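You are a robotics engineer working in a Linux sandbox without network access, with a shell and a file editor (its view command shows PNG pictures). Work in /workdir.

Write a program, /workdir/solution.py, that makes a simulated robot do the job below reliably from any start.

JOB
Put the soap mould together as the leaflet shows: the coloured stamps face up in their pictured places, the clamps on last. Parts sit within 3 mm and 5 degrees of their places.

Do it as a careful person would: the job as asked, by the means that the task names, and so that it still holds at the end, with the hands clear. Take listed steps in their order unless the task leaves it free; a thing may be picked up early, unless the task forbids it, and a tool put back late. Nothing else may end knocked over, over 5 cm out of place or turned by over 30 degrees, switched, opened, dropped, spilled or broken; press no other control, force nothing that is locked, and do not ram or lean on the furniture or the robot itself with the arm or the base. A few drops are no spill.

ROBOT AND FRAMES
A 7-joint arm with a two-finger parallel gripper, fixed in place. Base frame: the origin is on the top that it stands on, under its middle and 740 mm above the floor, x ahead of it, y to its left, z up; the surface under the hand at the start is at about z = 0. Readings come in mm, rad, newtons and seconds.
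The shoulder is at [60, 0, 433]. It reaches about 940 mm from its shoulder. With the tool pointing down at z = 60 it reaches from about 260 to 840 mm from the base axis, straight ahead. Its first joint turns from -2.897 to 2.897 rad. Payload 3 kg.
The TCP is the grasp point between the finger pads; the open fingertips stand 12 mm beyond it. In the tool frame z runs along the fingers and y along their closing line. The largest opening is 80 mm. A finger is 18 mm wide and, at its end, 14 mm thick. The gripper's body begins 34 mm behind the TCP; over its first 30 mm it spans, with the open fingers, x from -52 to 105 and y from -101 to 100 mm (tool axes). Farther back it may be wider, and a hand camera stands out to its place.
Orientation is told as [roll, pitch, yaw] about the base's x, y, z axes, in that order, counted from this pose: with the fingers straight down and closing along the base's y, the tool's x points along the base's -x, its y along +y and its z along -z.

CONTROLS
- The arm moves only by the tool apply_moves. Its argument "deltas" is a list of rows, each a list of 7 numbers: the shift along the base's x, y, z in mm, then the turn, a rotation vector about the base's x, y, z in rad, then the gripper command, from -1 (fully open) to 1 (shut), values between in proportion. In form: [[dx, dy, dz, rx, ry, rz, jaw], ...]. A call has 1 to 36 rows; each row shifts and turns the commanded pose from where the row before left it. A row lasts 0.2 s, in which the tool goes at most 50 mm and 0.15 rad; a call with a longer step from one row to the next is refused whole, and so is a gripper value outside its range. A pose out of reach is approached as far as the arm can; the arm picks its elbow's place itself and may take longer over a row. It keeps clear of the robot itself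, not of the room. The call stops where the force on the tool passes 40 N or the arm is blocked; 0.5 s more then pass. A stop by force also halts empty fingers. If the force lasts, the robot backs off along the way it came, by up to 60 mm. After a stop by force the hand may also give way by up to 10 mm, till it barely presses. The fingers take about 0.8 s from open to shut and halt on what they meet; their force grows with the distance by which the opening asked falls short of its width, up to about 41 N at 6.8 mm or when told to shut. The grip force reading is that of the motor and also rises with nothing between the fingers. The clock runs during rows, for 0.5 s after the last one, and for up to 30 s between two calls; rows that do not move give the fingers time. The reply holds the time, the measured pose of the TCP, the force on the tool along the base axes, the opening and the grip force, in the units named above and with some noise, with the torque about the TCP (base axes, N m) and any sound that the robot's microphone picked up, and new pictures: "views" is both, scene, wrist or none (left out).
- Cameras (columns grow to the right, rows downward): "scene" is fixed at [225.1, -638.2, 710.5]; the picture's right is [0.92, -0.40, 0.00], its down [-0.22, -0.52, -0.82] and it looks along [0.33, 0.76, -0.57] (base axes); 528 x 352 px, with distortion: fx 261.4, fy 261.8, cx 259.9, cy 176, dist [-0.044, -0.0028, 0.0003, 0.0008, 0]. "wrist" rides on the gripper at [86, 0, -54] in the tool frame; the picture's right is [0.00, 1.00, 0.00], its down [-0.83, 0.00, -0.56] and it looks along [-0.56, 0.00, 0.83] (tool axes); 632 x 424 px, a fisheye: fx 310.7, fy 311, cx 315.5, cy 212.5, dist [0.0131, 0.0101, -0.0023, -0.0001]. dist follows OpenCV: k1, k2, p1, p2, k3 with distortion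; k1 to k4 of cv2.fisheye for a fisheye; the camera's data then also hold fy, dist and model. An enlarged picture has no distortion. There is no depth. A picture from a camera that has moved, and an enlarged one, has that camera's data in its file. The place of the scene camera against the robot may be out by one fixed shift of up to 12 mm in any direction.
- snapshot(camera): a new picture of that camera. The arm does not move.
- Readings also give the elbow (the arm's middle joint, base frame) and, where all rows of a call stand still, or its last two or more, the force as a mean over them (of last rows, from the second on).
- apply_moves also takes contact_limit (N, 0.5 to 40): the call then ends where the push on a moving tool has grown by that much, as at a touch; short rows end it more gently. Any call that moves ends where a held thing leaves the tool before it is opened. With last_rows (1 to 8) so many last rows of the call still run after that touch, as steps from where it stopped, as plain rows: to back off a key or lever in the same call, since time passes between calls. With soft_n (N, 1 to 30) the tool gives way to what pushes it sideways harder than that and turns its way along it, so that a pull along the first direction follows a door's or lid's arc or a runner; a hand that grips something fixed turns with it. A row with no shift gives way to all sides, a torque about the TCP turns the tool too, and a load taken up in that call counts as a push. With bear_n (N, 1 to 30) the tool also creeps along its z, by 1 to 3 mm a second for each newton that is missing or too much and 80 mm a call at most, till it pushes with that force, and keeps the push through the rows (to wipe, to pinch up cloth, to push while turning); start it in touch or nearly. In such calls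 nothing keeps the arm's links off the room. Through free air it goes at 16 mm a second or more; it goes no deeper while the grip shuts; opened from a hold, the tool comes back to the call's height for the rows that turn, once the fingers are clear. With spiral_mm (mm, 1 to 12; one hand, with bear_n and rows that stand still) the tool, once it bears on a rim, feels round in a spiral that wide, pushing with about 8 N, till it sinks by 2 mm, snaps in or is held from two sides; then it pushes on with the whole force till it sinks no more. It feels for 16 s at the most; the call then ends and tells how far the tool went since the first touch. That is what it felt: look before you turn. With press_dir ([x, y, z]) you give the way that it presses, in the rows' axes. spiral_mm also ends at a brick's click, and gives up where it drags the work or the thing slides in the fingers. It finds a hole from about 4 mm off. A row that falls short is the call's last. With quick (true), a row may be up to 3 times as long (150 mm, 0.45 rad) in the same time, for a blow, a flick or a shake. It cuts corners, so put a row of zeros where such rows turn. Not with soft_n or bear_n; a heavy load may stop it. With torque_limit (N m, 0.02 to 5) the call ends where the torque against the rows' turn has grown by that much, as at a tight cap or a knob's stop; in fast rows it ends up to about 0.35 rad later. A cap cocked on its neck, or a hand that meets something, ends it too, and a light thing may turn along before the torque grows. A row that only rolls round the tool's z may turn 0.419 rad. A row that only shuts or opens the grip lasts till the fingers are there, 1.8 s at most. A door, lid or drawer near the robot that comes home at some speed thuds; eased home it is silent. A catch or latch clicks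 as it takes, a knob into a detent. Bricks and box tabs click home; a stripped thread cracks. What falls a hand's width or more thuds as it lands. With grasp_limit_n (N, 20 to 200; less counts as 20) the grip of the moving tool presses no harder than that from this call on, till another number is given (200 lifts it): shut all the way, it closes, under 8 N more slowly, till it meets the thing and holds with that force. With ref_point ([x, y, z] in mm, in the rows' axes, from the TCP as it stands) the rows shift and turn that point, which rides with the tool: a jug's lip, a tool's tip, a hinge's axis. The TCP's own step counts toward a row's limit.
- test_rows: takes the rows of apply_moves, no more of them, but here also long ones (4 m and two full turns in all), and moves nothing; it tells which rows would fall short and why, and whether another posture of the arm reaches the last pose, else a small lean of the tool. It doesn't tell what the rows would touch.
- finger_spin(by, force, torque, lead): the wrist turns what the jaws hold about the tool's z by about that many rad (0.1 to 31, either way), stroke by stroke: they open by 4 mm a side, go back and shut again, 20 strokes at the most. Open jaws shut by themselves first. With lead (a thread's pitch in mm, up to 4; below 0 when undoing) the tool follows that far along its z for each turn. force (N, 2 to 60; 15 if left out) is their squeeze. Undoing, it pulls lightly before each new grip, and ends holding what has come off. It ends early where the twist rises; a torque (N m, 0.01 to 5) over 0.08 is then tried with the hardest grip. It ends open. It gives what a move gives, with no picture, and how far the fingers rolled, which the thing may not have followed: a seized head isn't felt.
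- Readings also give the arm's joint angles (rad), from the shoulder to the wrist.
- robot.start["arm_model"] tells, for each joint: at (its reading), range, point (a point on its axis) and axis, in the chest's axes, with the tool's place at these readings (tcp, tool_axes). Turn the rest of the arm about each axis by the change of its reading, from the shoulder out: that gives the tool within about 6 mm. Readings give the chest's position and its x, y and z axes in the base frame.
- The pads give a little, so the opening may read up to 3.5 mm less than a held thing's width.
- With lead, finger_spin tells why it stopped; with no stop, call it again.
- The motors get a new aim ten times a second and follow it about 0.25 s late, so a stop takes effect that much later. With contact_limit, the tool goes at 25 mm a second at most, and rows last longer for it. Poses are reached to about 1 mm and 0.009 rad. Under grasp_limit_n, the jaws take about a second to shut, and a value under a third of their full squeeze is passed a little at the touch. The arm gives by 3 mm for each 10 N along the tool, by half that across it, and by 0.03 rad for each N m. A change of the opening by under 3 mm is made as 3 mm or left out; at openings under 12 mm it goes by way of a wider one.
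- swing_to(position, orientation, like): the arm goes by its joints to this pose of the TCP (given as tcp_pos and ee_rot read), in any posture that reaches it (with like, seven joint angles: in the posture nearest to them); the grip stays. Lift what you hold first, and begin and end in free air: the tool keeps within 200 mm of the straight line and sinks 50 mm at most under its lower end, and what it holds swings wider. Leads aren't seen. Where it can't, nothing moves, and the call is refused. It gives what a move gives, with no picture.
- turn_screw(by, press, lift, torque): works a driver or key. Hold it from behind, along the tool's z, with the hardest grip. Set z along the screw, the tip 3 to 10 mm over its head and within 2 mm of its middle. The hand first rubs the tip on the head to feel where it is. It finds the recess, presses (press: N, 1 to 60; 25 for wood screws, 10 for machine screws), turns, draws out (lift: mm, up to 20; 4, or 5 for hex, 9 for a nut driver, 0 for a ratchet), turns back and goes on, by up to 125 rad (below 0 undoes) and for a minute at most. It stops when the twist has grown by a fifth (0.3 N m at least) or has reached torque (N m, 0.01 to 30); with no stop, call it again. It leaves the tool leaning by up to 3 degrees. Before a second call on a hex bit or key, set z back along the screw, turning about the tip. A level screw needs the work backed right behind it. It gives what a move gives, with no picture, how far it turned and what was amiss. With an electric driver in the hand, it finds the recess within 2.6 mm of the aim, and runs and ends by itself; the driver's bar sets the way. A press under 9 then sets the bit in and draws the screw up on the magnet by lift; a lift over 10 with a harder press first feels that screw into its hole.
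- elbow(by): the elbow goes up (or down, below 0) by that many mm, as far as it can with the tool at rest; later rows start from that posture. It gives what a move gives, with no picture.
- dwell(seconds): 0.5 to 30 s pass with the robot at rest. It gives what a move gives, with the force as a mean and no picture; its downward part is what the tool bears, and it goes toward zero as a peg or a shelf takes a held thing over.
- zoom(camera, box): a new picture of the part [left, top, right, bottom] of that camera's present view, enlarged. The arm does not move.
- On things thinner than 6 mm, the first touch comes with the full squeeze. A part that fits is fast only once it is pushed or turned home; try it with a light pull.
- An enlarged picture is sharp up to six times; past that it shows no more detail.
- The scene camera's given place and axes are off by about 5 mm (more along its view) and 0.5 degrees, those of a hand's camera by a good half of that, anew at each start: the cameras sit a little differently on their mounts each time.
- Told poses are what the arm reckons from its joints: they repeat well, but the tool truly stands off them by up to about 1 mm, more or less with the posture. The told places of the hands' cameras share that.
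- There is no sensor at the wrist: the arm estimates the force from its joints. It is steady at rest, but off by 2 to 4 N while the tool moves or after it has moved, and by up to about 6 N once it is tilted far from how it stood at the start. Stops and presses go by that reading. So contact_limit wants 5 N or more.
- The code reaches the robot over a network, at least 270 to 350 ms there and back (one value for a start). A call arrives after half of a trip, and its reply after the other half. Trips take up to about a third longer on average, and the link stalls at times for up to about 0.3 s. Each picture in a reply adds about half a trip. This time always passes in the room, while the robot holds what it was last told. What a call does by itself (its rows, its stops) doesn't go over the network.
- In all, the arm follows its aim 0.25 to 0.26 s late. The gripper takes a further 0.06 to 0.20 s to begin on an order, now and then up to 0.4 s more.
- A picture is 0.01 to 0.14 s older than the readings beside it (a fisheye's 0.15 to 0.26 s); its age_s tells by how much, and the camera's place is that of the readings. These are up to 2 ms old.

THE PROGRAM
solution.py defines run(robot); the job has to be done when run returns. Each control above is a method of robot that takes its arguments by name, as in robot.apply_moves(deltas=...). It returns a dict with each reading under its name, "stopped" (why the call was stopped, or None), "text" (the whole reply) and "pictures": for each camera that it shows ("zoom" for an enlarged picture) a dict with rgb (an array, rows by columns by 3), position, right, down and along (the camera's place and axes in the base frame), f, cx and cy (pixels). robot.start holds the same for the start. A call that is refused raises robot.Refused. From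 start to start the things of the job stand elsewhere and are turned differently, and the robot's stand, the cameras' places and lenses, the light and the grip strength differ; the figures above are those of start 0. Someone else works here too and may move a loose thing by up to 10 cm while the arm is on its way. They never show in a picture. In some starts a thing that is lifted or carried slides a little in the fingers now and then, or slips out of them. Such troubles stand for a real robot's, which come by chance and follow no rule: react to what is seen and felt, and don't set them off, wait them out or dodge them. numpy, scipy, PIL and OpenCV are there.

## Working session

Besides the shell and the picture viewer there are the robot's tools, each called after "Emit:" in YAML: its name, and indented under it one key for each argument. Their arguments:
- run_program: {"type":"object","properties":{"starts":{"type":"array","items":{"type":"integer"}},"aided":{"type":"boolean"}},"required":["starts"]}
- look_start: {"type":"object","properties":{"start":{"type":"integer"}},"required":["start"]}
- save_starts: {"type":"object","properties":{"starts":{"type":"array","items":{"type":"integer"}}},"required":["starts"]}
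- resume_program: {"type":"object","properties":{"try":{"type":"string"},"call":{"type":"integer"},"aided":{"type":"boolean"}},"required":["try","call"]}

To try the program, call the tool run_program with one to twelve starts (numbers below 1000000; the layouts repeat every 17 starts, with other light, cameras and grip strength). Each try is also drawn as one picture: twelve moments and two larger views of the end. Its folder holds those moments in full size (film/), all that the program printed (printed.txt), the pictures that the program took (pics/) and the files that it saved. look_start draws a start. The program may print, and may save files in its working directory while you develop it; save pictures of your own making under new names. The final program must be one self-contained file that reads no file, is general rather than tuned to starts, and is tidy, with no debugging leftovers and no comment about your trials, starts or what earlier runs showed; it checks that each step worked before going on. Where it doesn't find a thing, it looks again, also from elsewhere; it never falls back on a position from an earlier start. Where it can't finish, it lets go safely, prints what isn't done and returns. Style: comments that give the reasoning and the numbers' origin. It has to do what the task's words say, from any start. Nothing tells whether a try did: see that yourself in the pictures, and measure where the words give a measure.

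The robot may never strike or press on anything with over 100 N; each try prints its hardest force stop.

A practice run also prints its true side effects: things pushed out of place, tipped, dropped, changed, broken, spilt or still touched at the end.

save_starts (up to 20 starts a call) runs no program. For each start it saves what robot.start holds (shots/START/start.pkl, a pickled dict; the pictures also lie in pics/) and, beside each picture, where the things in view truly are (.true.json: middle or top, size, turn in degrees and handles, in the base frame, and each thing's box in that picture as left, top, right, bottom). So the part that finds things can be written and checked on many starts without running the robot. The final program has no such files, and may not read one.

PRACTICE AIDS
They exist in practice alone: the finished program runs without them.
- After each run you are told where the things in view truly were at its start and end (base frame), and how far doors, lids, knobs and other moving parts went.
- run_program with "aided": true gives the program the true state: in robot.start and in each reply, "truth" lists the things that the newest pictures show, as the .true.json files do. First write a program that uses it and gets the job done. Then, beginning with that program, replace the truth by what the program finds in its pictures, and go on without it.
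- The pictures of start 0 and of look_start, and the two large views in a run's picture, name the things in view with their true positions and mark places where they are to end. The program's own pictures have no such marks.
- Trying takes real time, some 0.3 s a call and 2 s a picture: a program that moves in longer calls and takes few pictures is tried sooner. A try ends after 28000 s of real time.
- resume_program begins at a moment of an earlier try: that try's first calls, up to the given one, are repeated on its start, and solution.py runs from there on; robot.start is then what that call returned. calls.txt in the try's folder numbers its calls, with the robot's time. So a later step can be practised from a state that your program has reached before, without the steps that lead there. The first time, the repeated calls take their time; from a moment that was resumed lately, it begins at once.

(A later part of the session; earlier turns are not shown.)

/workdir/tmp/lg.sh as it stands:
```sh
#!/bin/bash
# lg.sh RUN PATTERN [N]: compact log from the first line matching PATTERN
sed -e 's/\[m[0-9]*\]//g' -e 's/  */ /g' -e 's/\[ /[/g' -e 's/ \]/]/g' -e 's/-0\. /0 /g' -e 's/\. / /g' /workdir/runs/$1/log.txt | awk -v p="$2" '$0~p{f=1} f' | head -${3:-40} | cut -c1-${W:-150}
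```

Emit:
run_program:
  starts: [122,127,128,129,130,131]
  aided: true

```text
start 122: the program ran to its end; ended at 1370 s after 662 calls; force stops 1, the hardest at 41 N; side effects: none; picture: runs/036_start122/film.png
truly, at the start (base frame, mm): pink soap stamp middle [257.0, -184.0, 6.0], turned -4.0 degrees; orange soap stamp middle [175.0, 43.0, 6.0], turned 176.0 degrees; yellow soap stamp middle [177.0, -99.0, 6.0], turned 85.0 degrees; green soap stamp middle [371.0, -175.0, 6.0], turned -42.0 degrees; purple soap stamp middle [581.0, 15.0, 6.0], turned 99.0 degrees; blue soap stamp middle [270.0, -64.0, 6.0], turned -78.0 degrees; dark mould clamp middle [-6.0, 369.0, 14.0], turned -1.0 degrees; dark mould clamp middle [248.0, 567.0, 20.0], turned -90.0 degrees; long divider middle [296.0, 567.0, 29.0], turned -90.0 degrees; mould side middle [344.0, 566.0, 33.0], turned -90.0 degrees; mould side middle [392.0, 566.0, 33.0], turned 90.0 degrees; short divider middle [350.0, -35.0, 29.0], turned -90.0 degrees; short divider middle [392.0, -35.0, 29.0], turned -90.0 degrees; mould end middle [454.0, 236.0, 23.0], turned -69.0 degrees; mould end middle [549.0, -125.0, 6.0], turned -2.0 degrees; soap mould base middle [235.0, 250.0, 12.0], turned -90.0 degrees
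truly, at the end (base frame, mm): pink soap stamp middle [313.0, 302.0, 26.0], turned 88.0 degrees; orange soap stamp middle [311.0, 246.0, 26.0], turned -92.0 degrees; yellow soap stamp middle [309.0, 190.0, 26.0], turned -92.0 degrees; green soap stamp middle [237.0, 305.0, 26.0], turned -92.0 degrees; purple soap stamp middle [235.0, 249.0, 26.0], turned -92.0 degrees; blue soap stamp middle [233.0, 193.0, 26.0], turned 88.0 degrees; dark mould clamp middle [277.0, 357.0, 62.0], turned -2.0 degrees; dark mould clamp middle [269.0, 139.0, 62.0], turned -2.0 degrees; long divider middle [273.0, 247.0, 47.0], turned -92.0 degrees; mould side middle [193.0, 251.0, 43.0], turned -92.0 degrees; mould side middle [353.0, 245.0, 43.0], turned 88.0 degrees; short divider middle [272.0, 220.0, 47.0], turned -2.0 degrees; short divider middle [274.0, 276.0, 47.0], turned -2.0 degrees; mould end middle [276.0, 336.0, 47.0], turned 178.0 degrees; mould end middle [269.0, 160.0, 47.0], turned 178.0 degrees; soap mould base middle [270.0, 248.0, 12.0], turned -92.0 degrees
end: stopped in row 8: the arm was blocked (hand on something outside); the commanded pose is now the measured
end: stopped in row 8: the arm was blocked (hand on something outside); the commanded pose is now the measured
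The mould is together.

start 127: the program ran to its end; ended at 1048 s after 502 calls; force stops 0; side effects: none; picture: runs/036_start127/film.png
truly, at the start (base frame, mm): pink soap stamp middle [176.0, -506.0, 6.0], turned 72.0 degrees; orange soap stamp middle [437.0, -212.0, 6.0], turned -55.0 degrees; yellow soap stamp middle [135.0, -216.0, 6.0], turned -146.0 degrees; green soap stamp middle [23.0, -290.0, 6.0], turned 88.0 degrees; purple soap stamp middle [379.0, -300.0, 6.0], turned -19.0 degrees; blue soap stamp middle [246.0, -236.0, 6.0], turned 40.0 degrees; dark mould clamp middle [507.0, 327.0, 14.0], turned 9.0 degrees; dark mould clamp middle [623.0, 189.0, 19.0], turned 57.0 degrees; long divider middle [631.0, 113.0, 29.0], turned -122.0 degrees; mould side middle [671.0, 87.0, 33.0], turned -122.0 degrees; mould side middle [712.0, 61.0, 33.0], turned 58.0 degrees; short divider middle [223.0, -343.0, 29.0], turned -135.0 degrees; short divider middle [253.0, -373.0, 29.0], turned -135.0 degrees; mould end middle [410.0, -529.0, 23.0], turned -111.0 degrees; mould end middle [312.0, -432.0, 29.0], turned -135.0 degrees; slotted rest middle [267.0, -387.0, 10.0], turned -135.0 degrees
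truly, at the end (base frame, mm): pink soap stamp middle [411.0, -50.0, 26.0], turned -135.0 degrees; orange soap stamp middle [372.0, -89.0, 26.0], turned -135.0 degrees; yellow soap stamp middle [332.0, -129.0, 26.0], turned -135.0 degrees; green soap stamp middle [358.0, 4.0, 26.0], turned -135.0 degrees; purple soap stamp middle [318.0, -35.0, 26.0], turned -135.0 degrees; blue soap stamp middle [278.0, -75.0, 26.0], turned 45.0 degrees; dark mould clamp middle [267.0, -139.0, 62.0], turned 135.0 degrees; dark mould clamp middle [422.0, 15.0, 62.0], turned 135.0 degrees; long divider middle [345.0, -62.0, 47.0], turned -135.0 degrees; mould side middle [288.0, -6.0, 43.0], turned -135.0 degrees; mould side middle [401.0, -119.0, 43.0], turned 45.0 degrees; short divider middle [325.0, -82.0, 47.0], turned 135.0 degrees; short divider middle [364.0, -42.0, 47.0], turned 135.0 degrees; mould end middle [282.0, -124.0, 47.0], turned -45.0 degrees; mould end middle [407.0, 0.0, 47.0], turned 135.0 degrees; soap mould base middle [342.0, -60.0, 12.0], turned -135.0 degrees
The mould is together.

start 128: the program ran to its end; ended at 1197 s after 612 calls; force stops 0; side effects: none; picture: runs/036_start128/film.png
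truly, at the start (base frame, mm): pink soap stamp middle [238.0, -127.0, 6.0], turned -153.0 degrees; orange soap stamp middle [263.0, 12.0, 6.0], turned -167.0 degrees; yellow soap stamp middle [527.0, -283.0, 6.0], turned -101.0 degrees; green soap stamp middle [188.0, -187.0, 6.0], turned -82.0 degrees; purple soap stamp middle [350.0, -39.0, 6.0], turned -132.0 degrees; blue soap stamp middle [492.0, -161.0, 6.0], turned 37.0 degrees; dark mould clamp middle [588.0, 461.0, 14.0], turned -137.0 degrees; dark mould clamp middle [689.0, 270.0, 20.0], turned -110.0 degrees; long divider middle [734.0, 254.0, 29.0], turned -110.0 degrees; mould side middle [779.0, 237.0, 33.0], turned -110.0 degrees; mould side middle [824.0, 221.0, 33.0], turned 70.0 degrees; short divider middle [329.0, -166.0, 29.0], turned -135.0 degrees; short divider middle [359.0, -196.0, 29.0], turned -135.0 degrees; mould end middle [584.0, 2.0, 23.0], turned 68.0 degrees; mould end middle [418.0, -255.0, 29.0], turned -135.0 degrees; soap mould base middle [449.0, 117.0, 12.0], turned -135.0 degrees
truly, at the end (base frame, mm): pink soap stamp middle [517.0, 128.0, 26.0], turned 45.0 degrees; orange soap stamp middle [478.0, 88.0, 26.0], turned -135.0 degrees; yellow soap stamp middle [439.0, 48.0, 26.0], turned -134.0 degrees; green soap stamp middle [464.0, 181.0, 26.0], turned -135.0 degrees; purple soap stamp middle [424.0, 142.0, 26.0], turned -135.0 degrees; blue soap stamp middle [385.0, 102.0, 26.0], turned -135.0 degrees; dark mould clamp middle [528.0, 192.0, 62.0], turned -45.0 degrees; dark mould clamp middle [373.0, 38.0, 62.0], turned -45.0 degrees; long divider middle [450.0, 115.0, 47.0], turned -135.0 degrees; mould side middle [394.0, 171.0, 43.0], turned -135.0 degrees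; mould side middle [508.0, 58.0, 43.0], turned 45.0 degrees; short divider middle [471.0, 135.0, 47.0], turned -45.0 degrees; short divider middle [431.0, 95.0, 47.0], turned -45.0 degrees; mould end middle [388.0, 53.0, 47.0], turned -45.0 degrees; mould end middle [513.0, 177.0, 47.0], turned 135.0 degrees; soap mould base middle [449.0, 117.0, 12.0], turned -135.0 degrees
pink stamp: the pink stamp is not under the hand
pink stamp: the pink stamp is not where it was
The mould is together.

start 129: the program ran to its end; ended at 1124 s after 568 calls; force stops 0; side effects: none; picture: runs/036_start129/film.png
truly, at the start (base frame, mm): pink soap stamp middle [320.0, -188.0, 6.0], turned -108.0 degrees; orange soap stamp middle [198.0, -108.0, 6.0], turned -82.0 degrees; yellow soap stamp middle [500.0, -347.0, 6.0], turned 164.0 degrees; green soap stamp middle [110.0, -261.0, 6.0], turned -54.0 degrees; purple soap stamp middle [440.0, 223.0, 6.0], turned 76.0 degrees; blue soap stamp middle [213.0, -222.0, 6.0], turned -86.0 degrees; dark mould clamp middle [123.0, 445.0, 14.0], turned -87.0 degrees; dark mould clamp middle [509.0, 267.0, 14.0], turned 95.0 degrees; long divider middle [353.0, 441.0, 29.0], turned -84.0 degrees; mould side middle [401.0, 446.0, 33.0], turned -84.0 degrees; mould side middle [448.0, 452.0, 33.0], turned 96.0 degrees; short divider middle [406.0, -182.0, 29.0], turned -90.0 degrees; short divider middle [448.0, -182.0, 29.0], turned -90.0 degrees; mould end middle [314.0, -399.0, 23.0], turned 143.0 degrees; mould end middle [472.0, 18.0, 23.0], turned -62.0 degrees; slotted rest middle [353.0, 441.0, 10.0], turned -84.0 degrees
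truly, at the end (base frame, mm): pink soap stamp middle [326.0, 156.0, 26.0], turned -90.0 degrees; orange soap stamp middle [326.0, 100.0, 26.0], turned -90.0 degrees; yellow soap stamp middle [326.0, 44.0, 26.0], turned -90.0 degrees; green soap stamp middle [250.0, 156.0, 26.0], turned -90.0 degrees; purple soap stamp middle [250.0, 100.0, 26.0], turned -90.0 degrees; blue soap stamp middle [250.0, 44.0, 26.0], turned -90.0 degrees; dark mould clamp middle [288.0, 209.0, 62.0], turned 0.0 degrees; dark mould clamp middle [287.0, -9.0, 62.0], turned 0.0 degrees; long divider middle [288.0, 100.0, 47.0], turned -90.0 degrees; mould side middle [208.0, 100.0, 43.0], turned -90.0 degrees; mould side middle [368.0, 100.0, 43.0], turned 90.0 degrees; short divider middle [287.0, 128.0, 47.0], turned 0.0 degrees; short divider middle [287.0, 72.0, 47.0], turned -180.0 degrees; mould end middle [287.0, 12.0, 47.0], turned 0.0 degrees; mould end middle [287.0, 188.0, 47.0], turned -180.0 degrees; soap mould base middle [285.0, 100.0, 12.0], turned -90.0 degrees
green stamp: the green stamp slipped out
short divider: the short divider slipped out
The mould is together.

start 130: the program ran to its end; ended at 1930 s after 835 calls; force stops 0; side effects: none; picture: runs/036_start130/film.png
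truly, at the start (base frame, mm): pink soap stamp middle [485.0, 54.0, 6.0], turned 113.0 degrees; orange soap stamp middle [295.0, -251.0, 6.0], turned 169.0 degrees; yellow soap stamp middle [631.0, -50.0, 6.0], turned 84.0 degrees; green soap stamp middle [219.0, -191.0, 6.0], turned -73.0 degrees; purple soap stamp middle [267.0, -24.0, 6.0], turned -57.0 degrees; blue soap stamp middle [454.0, -224.0, 6.0], turned -138.0 degrees; dark mould clamp middle [184.0, 524.0, 14.0], turned 64.0 degrees; dark mould clamp middle [351.0, 526.0, 20.0], turned -77.0 degrees; long divider middle [398.0, 537.0, 29.0], turned -77.0 degrees; mould side middle [444.0, 548.0, 33.0], turned -77.0 degrees; mould side middle [491.0, 559.0, 33.0], turned 103.0 degrees; short divider middle [412.0, -92.0, 29.0], turned -89.0 degrees; short divider middle [454.0, -91.0, 29.0], turned -89.0 degrees; mould end middle [496.0, -91.0, 29.0], turned -89.0 degrees; mould end middle [538.0, -90.0, 29.0], turned -89.0 degrees; slotted rest middle [398.0, 537.0, 10.0], turned -77.0 degrees
truly, at the end (base frame, mm): yellow soap stamp middle [326.0, 144.0, 26.0], turned -90.0 degrees; blue soap stamp middle [250.0, 144.0, 26.0], turned -91.0 degrees; dark mould clamp middle [184.0, 524.0, 14.0], turned 64.0 degrees; dark mould clamp middle [351.0, 526.0, 20.0], turned -77.0 degrees; long divider middle [291.0, 209.0, 47.0], turned -90.0 degrees; mould side middle [500.0, -230.0, 16.0], turned 47.0 degrees; mould side middle [373.0, 201.0, 47.0], turned 90.0 degrees; short divider middle [291.0, 181.0, 53.0], turned 174.0 degrees; short divider middle [291.0, 237.0, 53.0], turned -6.0 degrees; mould end middle [291.0, 120.0, 53.0], turned -6.0 degrees; mould end middle [287.0, 304.0, 47.0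], turned 168.0 degrees; slotted rest middle [475.0, -91.0, 10.0], turned -89.0 degrees; leaflet middle [649.0, 237.0, 133.0], turned -89.0 degrees
green stamp: the green stamp is not under the hand
green stamp: the green stamp is not where it was
side: the side has shifted in the fingers
side: the side slipped out
side: the base is not where it was
side: the side is not where it was
side: the base is not where it was
side: the base is not where it was
side: the side has shifted in the fingers
side: the side has slid too far in the fingers
side: the side is not where it was
side: the side is not where it was
side: the side is not where it was
side: the side cannot be reached
Not done: side, clamp, clamp

start 131: the program ran to its end; ended at 1317 s after 647 calls; force stops 0; side effects: none; picture: runs/036_start131/film.png
truly, at the start (base frame, mm): pink soap stamp middle [324.0, -33.0, 6.0], turned 42.0 degrees; orange soap stamp middle [168.0, -215.0, 6.0], turned -57.0 degrees; yellow soap stamp middle [433.0, -421.0, 6.0], turned 117.0 degrees; green soap stamp middle [310.0, -368.0, 6.0], turned 12.0 degrees; purple soap stamp middle [571.0, -81.0, 6.0], turned -63.0 degrees; blue soap stamp middle [228.0, 49.0, 6.0], turned -135.0 degrees; dark mould clamp middle [747.0, 401.0, 20.0], turned 43.0 degrees; dark mould clamp middle [739.0, 329.0, 20.0], turned -138.0 degrees; long divider middle [772.0, 293.0, 29.0], turned -138.0 degrees; mould side middle [804.0, 258.0, 33.0], turned -138.0 degrees; mould side middle [836.0, 222.0, 33.0], turned 42.0 degrees; short divider middle [376.0, -184.0, 29.0], turned -147.0 degrees; short divider middle [398.0, -219.0, 29.0], turned -147.0 degrees; mould end middle [421.0, -254.0, 29.0], turned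 -147.0 degrees; mould end middle [444.0, -290.0, 29.0], turned -147.0 degrees; slotted rest middle [410.0, -237.0, 10.0], turned -147.0 degrees
truly, at the end (base frame, mm): pink soap stamp middle [553.0, 92.0, 26.0], turned 45.0 degrees; orange soap stamp middle [513.0, 52.0, 26.0], turned -135.0 degrees; yellow soap stamp middle [474.0, 13.0, 26.0], turned -135.0 degrees; green soap stamp middle [499.0, 146.0, 26.0], turned -135.0 degrees; purple soap stamp middle [459.0, 106.0, 26.0], turned -135.0 degrees; blue soap stamp middle [420.0, 67.0, 26.0], turned -135.0 degrees; dark mould clamp middle [747.0, 401.0, 20.0], turned 42.0 degrees; dark mould clamp middle [739.0, 329.0, 20.0], turned -138.0 degrees; long divider middle [485.0, 79.0, 47.0], turned -135.0 degrees; mould side middle [543.0, 22.0, 43.0], turned 45.0 degrees; mould side middle [427.0, 138.0, 43.0], turned -135.0 degrees; short divider middle [505.0, 99.0, 47.0], turned 135.0 degrees; short divider middle [466.0, 59.0, 47.0], turned 135.0 degrees; mould end middle [548.0, 142.0, 47.0], turned 135.0 degrees; mould end middle [423.0, 17.0, 47.0], turned -45.0 degrees; soap mould base middle [484.0, 82.0, 12.0], turned -135.0 degrees
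orange stamp: the orange stamp slipped out
orange stamp: the orange stamp slipped out
yellow stamp: the yellow stamp slipped out
blue stamp: the blue stamp slipped out
side: the side is not where it was
side: the side is not where it was
side: the side is not where it was
Not done: side, clamp, clamp
```

```bash
cd /workdir; W=170 tmp/lg.sh 036_start130 '^side' 62
```

```text
side t=645
[d61] inspect 0.55 [491.2 559.4 32.7] up [0 0 1.] [-1.3 1 0.8 0.2 0.4 -0.]
 true-est [-0.3 0.3 0.3] tilt 0 est 0.5
 plan 1.0 seat [0 0 19.] lean 0 bite 20
[d62] near 0.82 [0.2 0 0.7 0 0 -0.]
 width 11.9
[d63] held 0.73 [0 -0.2 0.5 -0.2 0.4 0.3]
 true-est [-0.3 0.3 -1.1] tilt 0 est 0.4
 locate 0.81 0 0 [0.5 0.2 0.3 -0.1 0 0.1]
[d64] held 0.84 [0.1 0.3 -0.3 -0.2 -0.5 -0.1]
 true-est [-0.5 0.2 -0.5] tilt 1 est 0.6
 try (0.8, 0, 0) base 0.79 above 15.6/inf beside 0.6 [0.3 0.3 14.6 0 -0.5 0.] None [-0.1 -0.6 -1.3]
[d65] held 0.87 [-0.1 0.1 0 0.1 -0.1 -0.]
 true-est [0.2 -0.5 -0.7] tilt 1 est 0.3
 try (0.8, 0, 0) base 0.80 above 0.8/4.2 beside 0.1 [0 -0.1 0.6 0.1 -0.1 0.] None [1.6 0.2 -1.3]
[d66] confirm side 0.82 above/beside [0.5 0.3]
 true-est [-0.1 -0.5 0.] tilt 0 est 0.2
side t=698
[d67] inspect 0.55 [444.3 549 33.1] up [0 0 1.] [-0.7 0 0.9 0.1 0 -0.]
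 true-est [1.1 0.5 -0.1] tilt 0 est 0.2
 plan 2.0 seat [-11 0 26.4] lean 10 bite 14
[d68] near 0.83 [0.4 -0.3 -0.2 -0.1 0.2 -0.]
 width 11.5
[d69] held 0.80 [-0.9 0.2 0 -0.2 0 0.1]
 true-est [0.5 0.5 0.2] tilt 0 est 0.3
 locate 0.68 0 0 [-0.8 -0.1 -0.2 0.1 0.1 0.]
[d70] held 0.84 [0.7 -0.1 0.7 0.1 0 0.1]
 true-est [-0.2 -0.1 -0.4] tilt 0 est 0.3
 try (0.8, 0, 0) base 0.80 above 15.8/inf beside 1.2 [0.4 0.4 15.6 0 0.1 0.3] None [1.2 -1.3 -1.1]
[d71] held 0.86 [-0.1 -0.1 -0.2 0.1 0.2 -0.2]
 true-est [0.7 0 -0.7] tilt 0 est 0.5
 try (0.8, 0, 0) base 0.75 above 1.6/4.2 beside 0.7 [-0.3 0.5 0.9 -0.1 0.3 -0.] None [0.1 -1.9 -0.8]
[d72] confirm side 0.81 above/beside [0.5 0.2]
 true-est [0.6 0.3 -0.2] tilt 0 est 0.4
[d73] locate 0.69 0 0 [0.1 0.2 -0.2 0.1 -0.1 0.1]
[d74] locate 0.69 0 0 [-0.2 -0.2 0 -0.1 0 0.1]
 audit pink s 0.87/0.69 orange 0.85/0.85 yellow 0.88/0.87 green 0.88/0.88 purple 0.88/0.88 blue s 0.90/0.91 side 0.70/0.64 side 0.71/0.68
end t=752
[d75] inspect 0.72 [358.8 -356.8 23.6] up [0 0 1.] [-0.3 0.1 -0.1 1 -0.4 0.1]
 true-est [0.3 0 -0.6] tilt 0 est 0.3
 plan 1.3 seat [1 0 16.4] lean 10 bite 20
[d76] near 0.79 [-0.4 0 -0.6 0.2 0.2 -0.]
 width 11.9
[d77] held 0.83 [0.5 -0.4 0.3 -0.1 0.1 -0.4]
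 true-est [-0.4 0.2 -0.4] tilt 0 est 0.1
 locate 0.76 0 0 [0.9 0.2 0.3 0.2 -0.2 -0.8]
[d78] held 0.80 [0 0 0.1 -0.2 0 0.5]
 true-est [-0.4 0.2 0.1] tilt 0 est 0.3
 try (0.8, 0, 0) base 0.78 above 53.1/inf beside 0.8 [-0.7 0.4 52.8 0.1 0.2 0.] None [-0.4 -0.4 0.1]
[d79] held 0.82 [0.2 0 -0.3 0 0.1 0.]
 true-est [-0.2 0.2 0.2] tilt 0 est 0.1
 try (0.8, 0, 0) base 0.79 above 39.2/42.2 beside 0.6 [-0.1 0.3 39.1 -0.1 -0.1 -0.2] None [0.8 0.4 0.2]
[d80] held 0.86 [0.2 0.3 0.8 0 -0.1 -0.]
 true-est [-0.3 -0.2 -0.3] tilt 0 est 0.2
 try (0.8, 0, 0) base 0.83 above 2.4/5.0 beside 0.4 [0.2 0.2 2.1 -0.1 -0.2 0.1] None [0.3 0 -0.1]
[d81] confirm end 0.81 above/beside [0.2 0.6]
 true-est [0.1 0.8 -0.] tilt 0 est 0.1
end t=816
[d82] inspect 0.78 [495.8 -90.3 29.1] up [0 0 1.] [0.4 0.5 1 0.1 179.9 2.1]
 true-est [0.7 0.2 -0.1] tilt 0 est 0.2
 plan 2.1 seat [1 0 26.4] lean 10 bite 10
[d83] near 0.79 [-0.1 0 0 0.1 0.1 -0.]
```

```bash
cd /workdir && W=300 tmp/lg.sh 036_start131 '^side' 400 | grep -A1 -E 'audit|confirm side|^side|!!|gone|locate' | grep -v '^--' | grep -v held | tail -52 | cut -c1-260
```

```text
side t=672
[d64] gone end [954.9 211.6 5.6]
 inspect 0.60 [804.6 257.2 34.2] up [0 0 1.] [-3.4 -0.9 1.5 -0.2 -0.2 -0.4]
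 locate 0.78 0 0 [-0.1 0.7 0.5 0 0.1 0.1]
[d73] confirm side 0.86 above/beside [0.2 0.4]
 true-est [-0.4 0.5 0.2] tilt 0 est 0.2
side t=802
[d74] inspect 0.52 [837 221.2 34.2] up [0 0 1.] [-0.6 -0.5 0.3 0.2 0.3 -0.2]
 locate 0.79 0 0 [0.6 -1.5 -0.1 -0.1 0 -0.1]
[d79] confirm side 0.83 above/beside [0.6 0.5]
 true-est [-1 -0.2 -0.1] tilt 0 est 0.1
[d80] locate 0.72 0 0 [-1 0.2 -0.3 0.2 0.1 0.1]
[d81] locate 0.68 0 0 [-0.2 0.3 -0.1 -0.1 0 0.2]
 audit pink s 0.82/0.54 orange 0.81/0.67 yellow 0.70/0.64 green 0.90/0.89 purple 0.89/0.90 blue s 0.91/0.91 side 0.70/0.67 side 0.75/0.72
end t=862
 locate 0.76 0 0 [0.4 0 0.6 -0.1 0 -0.2]
 locate 0.76 0 0 [-0.4 -0.3 0 0.1 0.1 -0.]
[d96] locate 0.75 0 0 [0.1 0 -0.3 0.1 -0.1 0.1]
[d97] locate 0.73 0 0 [-0.6 0.1 0 0 0 0.2]
 audit pink s 0.88/0.90 orange 0.82/0.82 yellow 0.90/0.92 green 0.89/0.83 purple 0.89/0.89 blue s 0.92/0.91 side 0.75/0.73 side 0.75/0.69 end 0.67/0.75 end 0.84/0.80
long divider t=977
 locate 0.69 0 0 [0.3 0.7 0.1 0.1 0 -0.3]
[d105] locate 0.70 0 0 [0.2 -0.3 -0.4 -0.1 0 0.2]
[d106] locate 0.65 0 0 [0 0 0 -0.1 0 -0.2]
 audit pink s 0.89/0.89 orange 0.82/0.86 yellow 0.87/0.87 green 0.88/0.84 purple 0.76/0.89 blue s 0.92/0.91 side 0.73/0.72 side 0.74/0.69 end 0.71/0.79 end 0.69/0.74 long d 0.94/0.94
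short divider t=1036
 locate 0.72 0 0 [0.3 0.7 0.3 0 0 0.1]
 locate 0.70 0 0 [0.1 0 -0.1 -0.1 0 -0.]
[d123] locate 0.58 0 0 [-0.5 -0.4 0 0 -0.1 0.1]
[d124] locate 0.60 0 0 [-0.1 -0.1 -0.3 0 0.1 -0.1]
 audit pink s 0.66/0.66 orange 0.85/0.77 yellow 0.72/0.84 green 0.88/0.65 purple 0.88/0.88 blue s 0.78/0.89 side 0.69/0.74 side 0.38/0.39 end 0.59/0.77 end 0.80/0.81 long d 0.95/0.95 short 0.93/0.94 short 0.83/0.94
side t=1166
[d125] confirm side 0.30 above/beside [0.1 1.4]
 true-est [1.2 -2.9 0.9] tilt 9 est 0.6
[d126] gone short rest [409.8 -237 10.]
[d127]!! side: the side is not where it was
[d128][d129][d130][d131][d132] inspect 0.38 [427.1 138.5 43.2] up [0 0.1 1.] [6.2 25.4 14.8 3.7 -0.3 0.]
[d133] locate 0.56 0 0 [0.5 0.2 0.2 0.1 -0.1 0.1]
[d134] locate 0.58 0 0 [0 0.1 -0.2 0 0 -0.2]
 audit pink s 0.86/0.64 orange 0.64/0.63 yellow 0.55/0.66 green 0.65/0.56 purple 0.76/0.89 blue s 0.77/0.85 side 0.68/0.69 side 0.34/0.41 end 0.58/0.79 end 0.80/0.80 long d 0.95/0.95 short 0.93/0.94 short 0.94/0.83
side t=1238
[d135] confirm side 0.33 above/beside [0.2 1.5]
 true-est [1.1 -2.8 0.4] tilt 9 est 0.6
[d136][d137]!! side: the side is not where it was
[d138][d139][d140]!! side: the side is not where it was
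[d141] inspect 0.49 [427 138.7 43.4] up [0 0.1 1.] [-0.2 -0.6 0 -0.9 0 -0.]
[d142] locate 0.56 6 0 [0.4 0.1 -0.2 0.1 -0.1 0.1]
[d143] locate 0.56 0 0 [-0.2 0.1 -0.2 0 0 -0.2]
 audit pink s 0.70/0.61 orange 0.65/0.57 yellow 0.66/0.56 green 0.87/0.48 purple 0.81/0.82 blue s 0.69/0.89 side 0.71/0.72 side 0.37/0.28 end 0.62/0.79 end 0.81/0.81 long d 0.95/0.95 short 0.93/0.94 short 0.83/0.94
!! Not done: side, clamp, clamp
```

```bash
cd /workdir && W=170 tmp/lg.sh 036_start131 '^short divider' 48 | grep -v true-est; echo ======; W=250 tmp/lg.sh 036_start130 '^end t=816' 150 | grep -v 'true-est\|held\|near\|width' | head -52
```

```text
short divider t=1036
[d107] inspect 0.80 [376.2 -183.5 27.9] up [0 0 1.] [-0.3 -1.3 -0.8 2 2.5 178.7]
 plan 1.6 seat [-20 0 15.] lean 0 bite 20
[d108] near 0.88 [-0.1 -0.1 -0.1 -0.1 -0.1 -0.1]
 width 3.9
[d109] held 0.90 [0 0.4 0.9 0.2 0.4 0.2]
 locate 0.72 0 0 [0.3 0.7 0.3 0 0 0.1]
[d110] held 0.88 [-0.5 0.1 0.4 0.2 0.1 -0.1]
 try (0.8, 0, 0) base 0.81 above 53.6/inf beside 0.4 [-0.2 0 53.4 0.1 0.1 -0.1] None [-0.8 -2.8 1.2]
[d111] held 0.91 [0.9 -0.1 0.1 -0.3 -0.6 0.]
 try (0.8, 0, 0) base 0.78 above 39.5/42.2 beside 1.1 [0.9 -0.1 38.8 -0.1 -0.5 -0.1] None [0.5 -0.6 0.9]
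[d112] held 0.93 [0.2 0.1 0.5 0.3 -0.1 -0.1]
 try (0.8, 0, 0) base 0.79 above 15.3/19.2 beside 0.7 [-0.6 0 15.2 0 0.1 -0.1] None [0.1 -1.3 0.9]
[d113] held 0.94 [-0.4 0 -0.2 0 -0.7 0.2]
 try (0.8, 0, 0) base 0.75 above 2.7/5.0 beside 0.4 [-0.4 -0.1 1.4 0.3 -1 -0.2] None [2.4 -3.4 2.6]
[d114] confirm short divider 0.94 above/beside [0 0.8]
short divider t=1099
[d115] inspect 0.69 [398.7 -219.1 28.2] up [0 0 1.] [-1.1 1 2.3 0.2 0.2 179.8]
 plan 1.6 seat [-20 0 15.] lean 0 bite 20
[d116] near 0.87 [0.2 -0.3 -0.2 -0.2 -0.1 0.]
 width 3.9
[d117] held 0.89 [-0.7 0.3 0.7 0.2 0.3 0.1]
 locate 0.70 0 0 [0.1 0 -0.1 -0.1 0 -0.]
[d118] held 0.90 [0 0.1 0.3 0.1 -0.1 0.1]
 try (0.8, 0, 0) base 0.67 above 52.8/inf beside 0.3 [0.1 0.2 52.8 0.3 0 -0.] None [0.8 -1.4 2.4]
[d119] held 0.91 [0.5 -0.2 0 0 -0.2 -0.]
 try (0.8, 0, 0) base 0.77 above 39.1/42.2 beside 0.7 [0.6 0 38.5 0.1 -0.5 -0.2] None [0.3 -1 0.7]
[d120] held 0.93 [0 -0.4 0.4 0.2 -0.9 -0.]
 try (0.8, 0, 0) base 0.77 above 17.0/19.2 beside 0.3 [0 -0.1 15.7 0.5 -0.9 -0.] None [0.3 -2.2 1.8]
[d121] held 0.94 [0 0.1 0.1 0.1 -0.2 0.]
 try (0.8, 0, 0) base 0.72 above 1.9/5.0 beside 0.3 [0.1 -0.1 1.5 -0.2 -0.3 0.] None [1.8 -2.3 3.5]
[d122] confirm short divider 0.93 above/beside [-0.1 0.5]
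[d123] locate 0.58 0 0 [-0.5 -0.4 0 0 -0.1 0.1]
[d124] locate 0.60 0 0 [-0.1 -0.1 -0.3 0 0.1 -0.1]
======
end t=816
[d82] inspect 0.78 [495.8 -90.3 29.1] up [0 0 1.] [0.4 0.5 1 0.1 179.9 2.1]
 plan 2.1 seat [1 0 26.4] lean 10 bite 10
 locate 0.70 0 0 [0.1 -0.6 0 0 0.1 -0.1]
 try (0.8, 0, 0) base 0.79 above 53.6/inf beside 1.8 [-1.3 -0.9 53.2 -0.1 0.2 -0.] None [0.1 -0.5 -0.8]
 try (0.8, 0, 0) base 0.81 above 39.2/42.2 beside 0.6 [-0.1 -0.1 38.7 -0.4 0.4 -0.2] None [1.2 -1.1 -2.8]
 try (0.8, 0, 0) base 0.73 above 0.7/5.0 beside 0.5 [-0.3 0 0.6 0.1 0.1 -0.2] None [0.8 0.8 -2.5]
[d88] confirm end 0.86 above/beside [0 0.5]
[d89] locate 0.69 0 0 [-0.5 0.2 -0.3 0.2 0.1 0.]
[d90] locate 0.68 0 0 [-0.2 -0.1 0.1 0 0 -0.1]
 audit pink s 0.87/0.87 orange 0.85/0.85 yellow 0.75/0.70 green 0.87/0.82 purple 0.88/0.88 blue s 0.84/0.83 side 0.63/0.67 side 0.71/0.68 end 0.70/0.71 end 0.73/0.77
long divider t=878
[d91] inspect 0.72 [397.6 537.5 29.6] up [0 0 1.] [-0.5 0 0.5 -0.1 0 -0.]
 plan 1.2 seat [-10 0 15.] lean 0 bite 20
 locate 0.73 0 0 [0.4 0.1 0 0 0 0.]
 try (0.8, 0, 0) base 0.64 above 52.9/inf beside 0.9 [-0.9 0.1 52.7 -0.1 -0.1 -0.] None [0.3 0 2.1]
 try (0.8, 0, 0) base 0.64 above 37.5/42.2 beside 0.6 [0.1 -0.2 37.4 0.1 -0.1 -0.3] None [1.9 -0.8 0.]
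 try (0.8, 0, 0) base 0.61 above 0.8/5.0 beside 1.1 [-0.6 0.4 0.6 0.1 0.1 -0.3] None [-0.7 0.2 -0.4]
[d97] confirm long divider 0.93 above/beside [-0.1 0.6]
[d98] locate 0.66 0 0 [0.1 0.4 -0.3 0 0 0.2]
[d99] locate 0.69 0 0 [-0.4 -0.6 0.1 -0.1 0 -0.1]
 audit pink s 0.60/0.66 orange 0.84/0.85 yellow 0.89/0.87 green 0.86/0.82 purple 0.87/0.87 blue s 0.87/0.78 side 0.67/0.69 side 0.71/0.68 end 0.74/0.71 end 0.76/0.76 long d 0.93/0.93
short divider t=939
[d100] inspect 0.86 [454.2 -90.1 28.3] up [0 0 1.] [-1.7 0.2 -3.9 1.7 5.8 179.7]
 plan 1.6 seat [-20 0 15.] lean 0 bite 20
 locate 0.69 0 0 [0.6 0.7 0.3 0 0 -0.]
 try (0.8, 0, 0) base 0.72 above 53.3/inf beside 0.7 [-0.3 0 53.2 0 0.1 0.3] None [-1.1 -0.3 0.4]
 try (0.8, 0, 0) base 0.74 above 38.4/42.2 beside 0.8 [-0.4 -0.4 38.4 0.1 0 -0.2] None [0.9 0 0.2]
 try (0.8, 0, 0) base 0.75 above 16.5/19.2 beside 0.7 [-0.5 -0.2 16.2 -0.1 -0.3 -0.2] None [0.8 -0.1 0.2]
 try (0.8, 0, 0) base 0.78 above 2.8/5.0 beside 0.8 [0.5 0.2 1.9 0 -0.6 0.1] None [1 -2.2 2.3]
[d107] confirm short divider 0.90 above/beside [0.1 0.4]
short divider t=1006
[d108] inspect 0.80 [412 -91 28.7] up [0 0 1.] [0.2 0.4 0.5 -0.6 0 -179.9]
 plan 1.6 seat [-20 0 15.] lean 0 bite 20
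 locate 0.65 0 0 [0.3 -0.6 0 -0.1 -0.1 -0.1]
 try (0.8, 0, 0) base 0.59 above 53.6/inf beside 0.4 [-0.1 0.2 53.2 0.1 0.3 0.] None [-1 -1.8 0.7]
 try (0.8, 0, 0) base 0.72 above 39.2/42.2 beside 0.7 [0.3 0.1 38.7 0.1 0.4 -0.4] None [0.2 0.6 0.6]
 try (0.8, 0, 0) base 0.60 above 16.1/19.2 beside 0.8 [0.4 0.3 15.8 0.2 0.2 -0.3] None [-0.3 -1.3 -1.3]
 try (0.8, 0, 0) base 0.41 above 1.5/5.0 beside 0.4 [0.4 -0.2 1.1 0.1 0.3 0.1] None [1.9 -1.1 0.5]
[d115] confirm short divider 0.93 above/beside [0.1 0.6]
[d116] locate 0.62 0 0 [-0.2 0.5 0 0 0.1 0.1]
[d117] locate 0.61 0 0 [0.1 -0.2 0.1 0 0 -0.1]
 audit pink s 0.81/0.62 orange 0.77/0.76 yellow 0.88/0.84 green 0.80/0.65 purple 0.87/0.86 blue s 0.79/0.54 side 0.62/0.70 side 0.25/0.29 end 0.75/0.78 end 0.72/0.71 long d 0.94/0.94 short 0.92/0.92 short 0.93/0.93
side t=1084
[d118] confirm side 0.24 above/beside [0.6 0.8]
[d119][d120] inspect 0.20 [203.9 199.9 43.7] up [0 0.1 1.] [10.8 13.6 6.9 34.4 8.4 -2.8]
 plan 8.3 seat [-137 0 13.9] lean 50 bite 5
!! side: the side has shifted in the fingers
!! side: the side slipped out
[d123] confirm side 0.20 above/beside [-0.3 1.2]
[d124][d125][d126][d127][d128][d129][d130][d131] inspect 0.33 [293.9 291.2 80.9] up [0 -1 0.2] [-0.3 -0.1 0.1 0.5 0 -0.2]
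 plan 6.6 aside [-121.9 -3 0.] lean 62 bite 20
```

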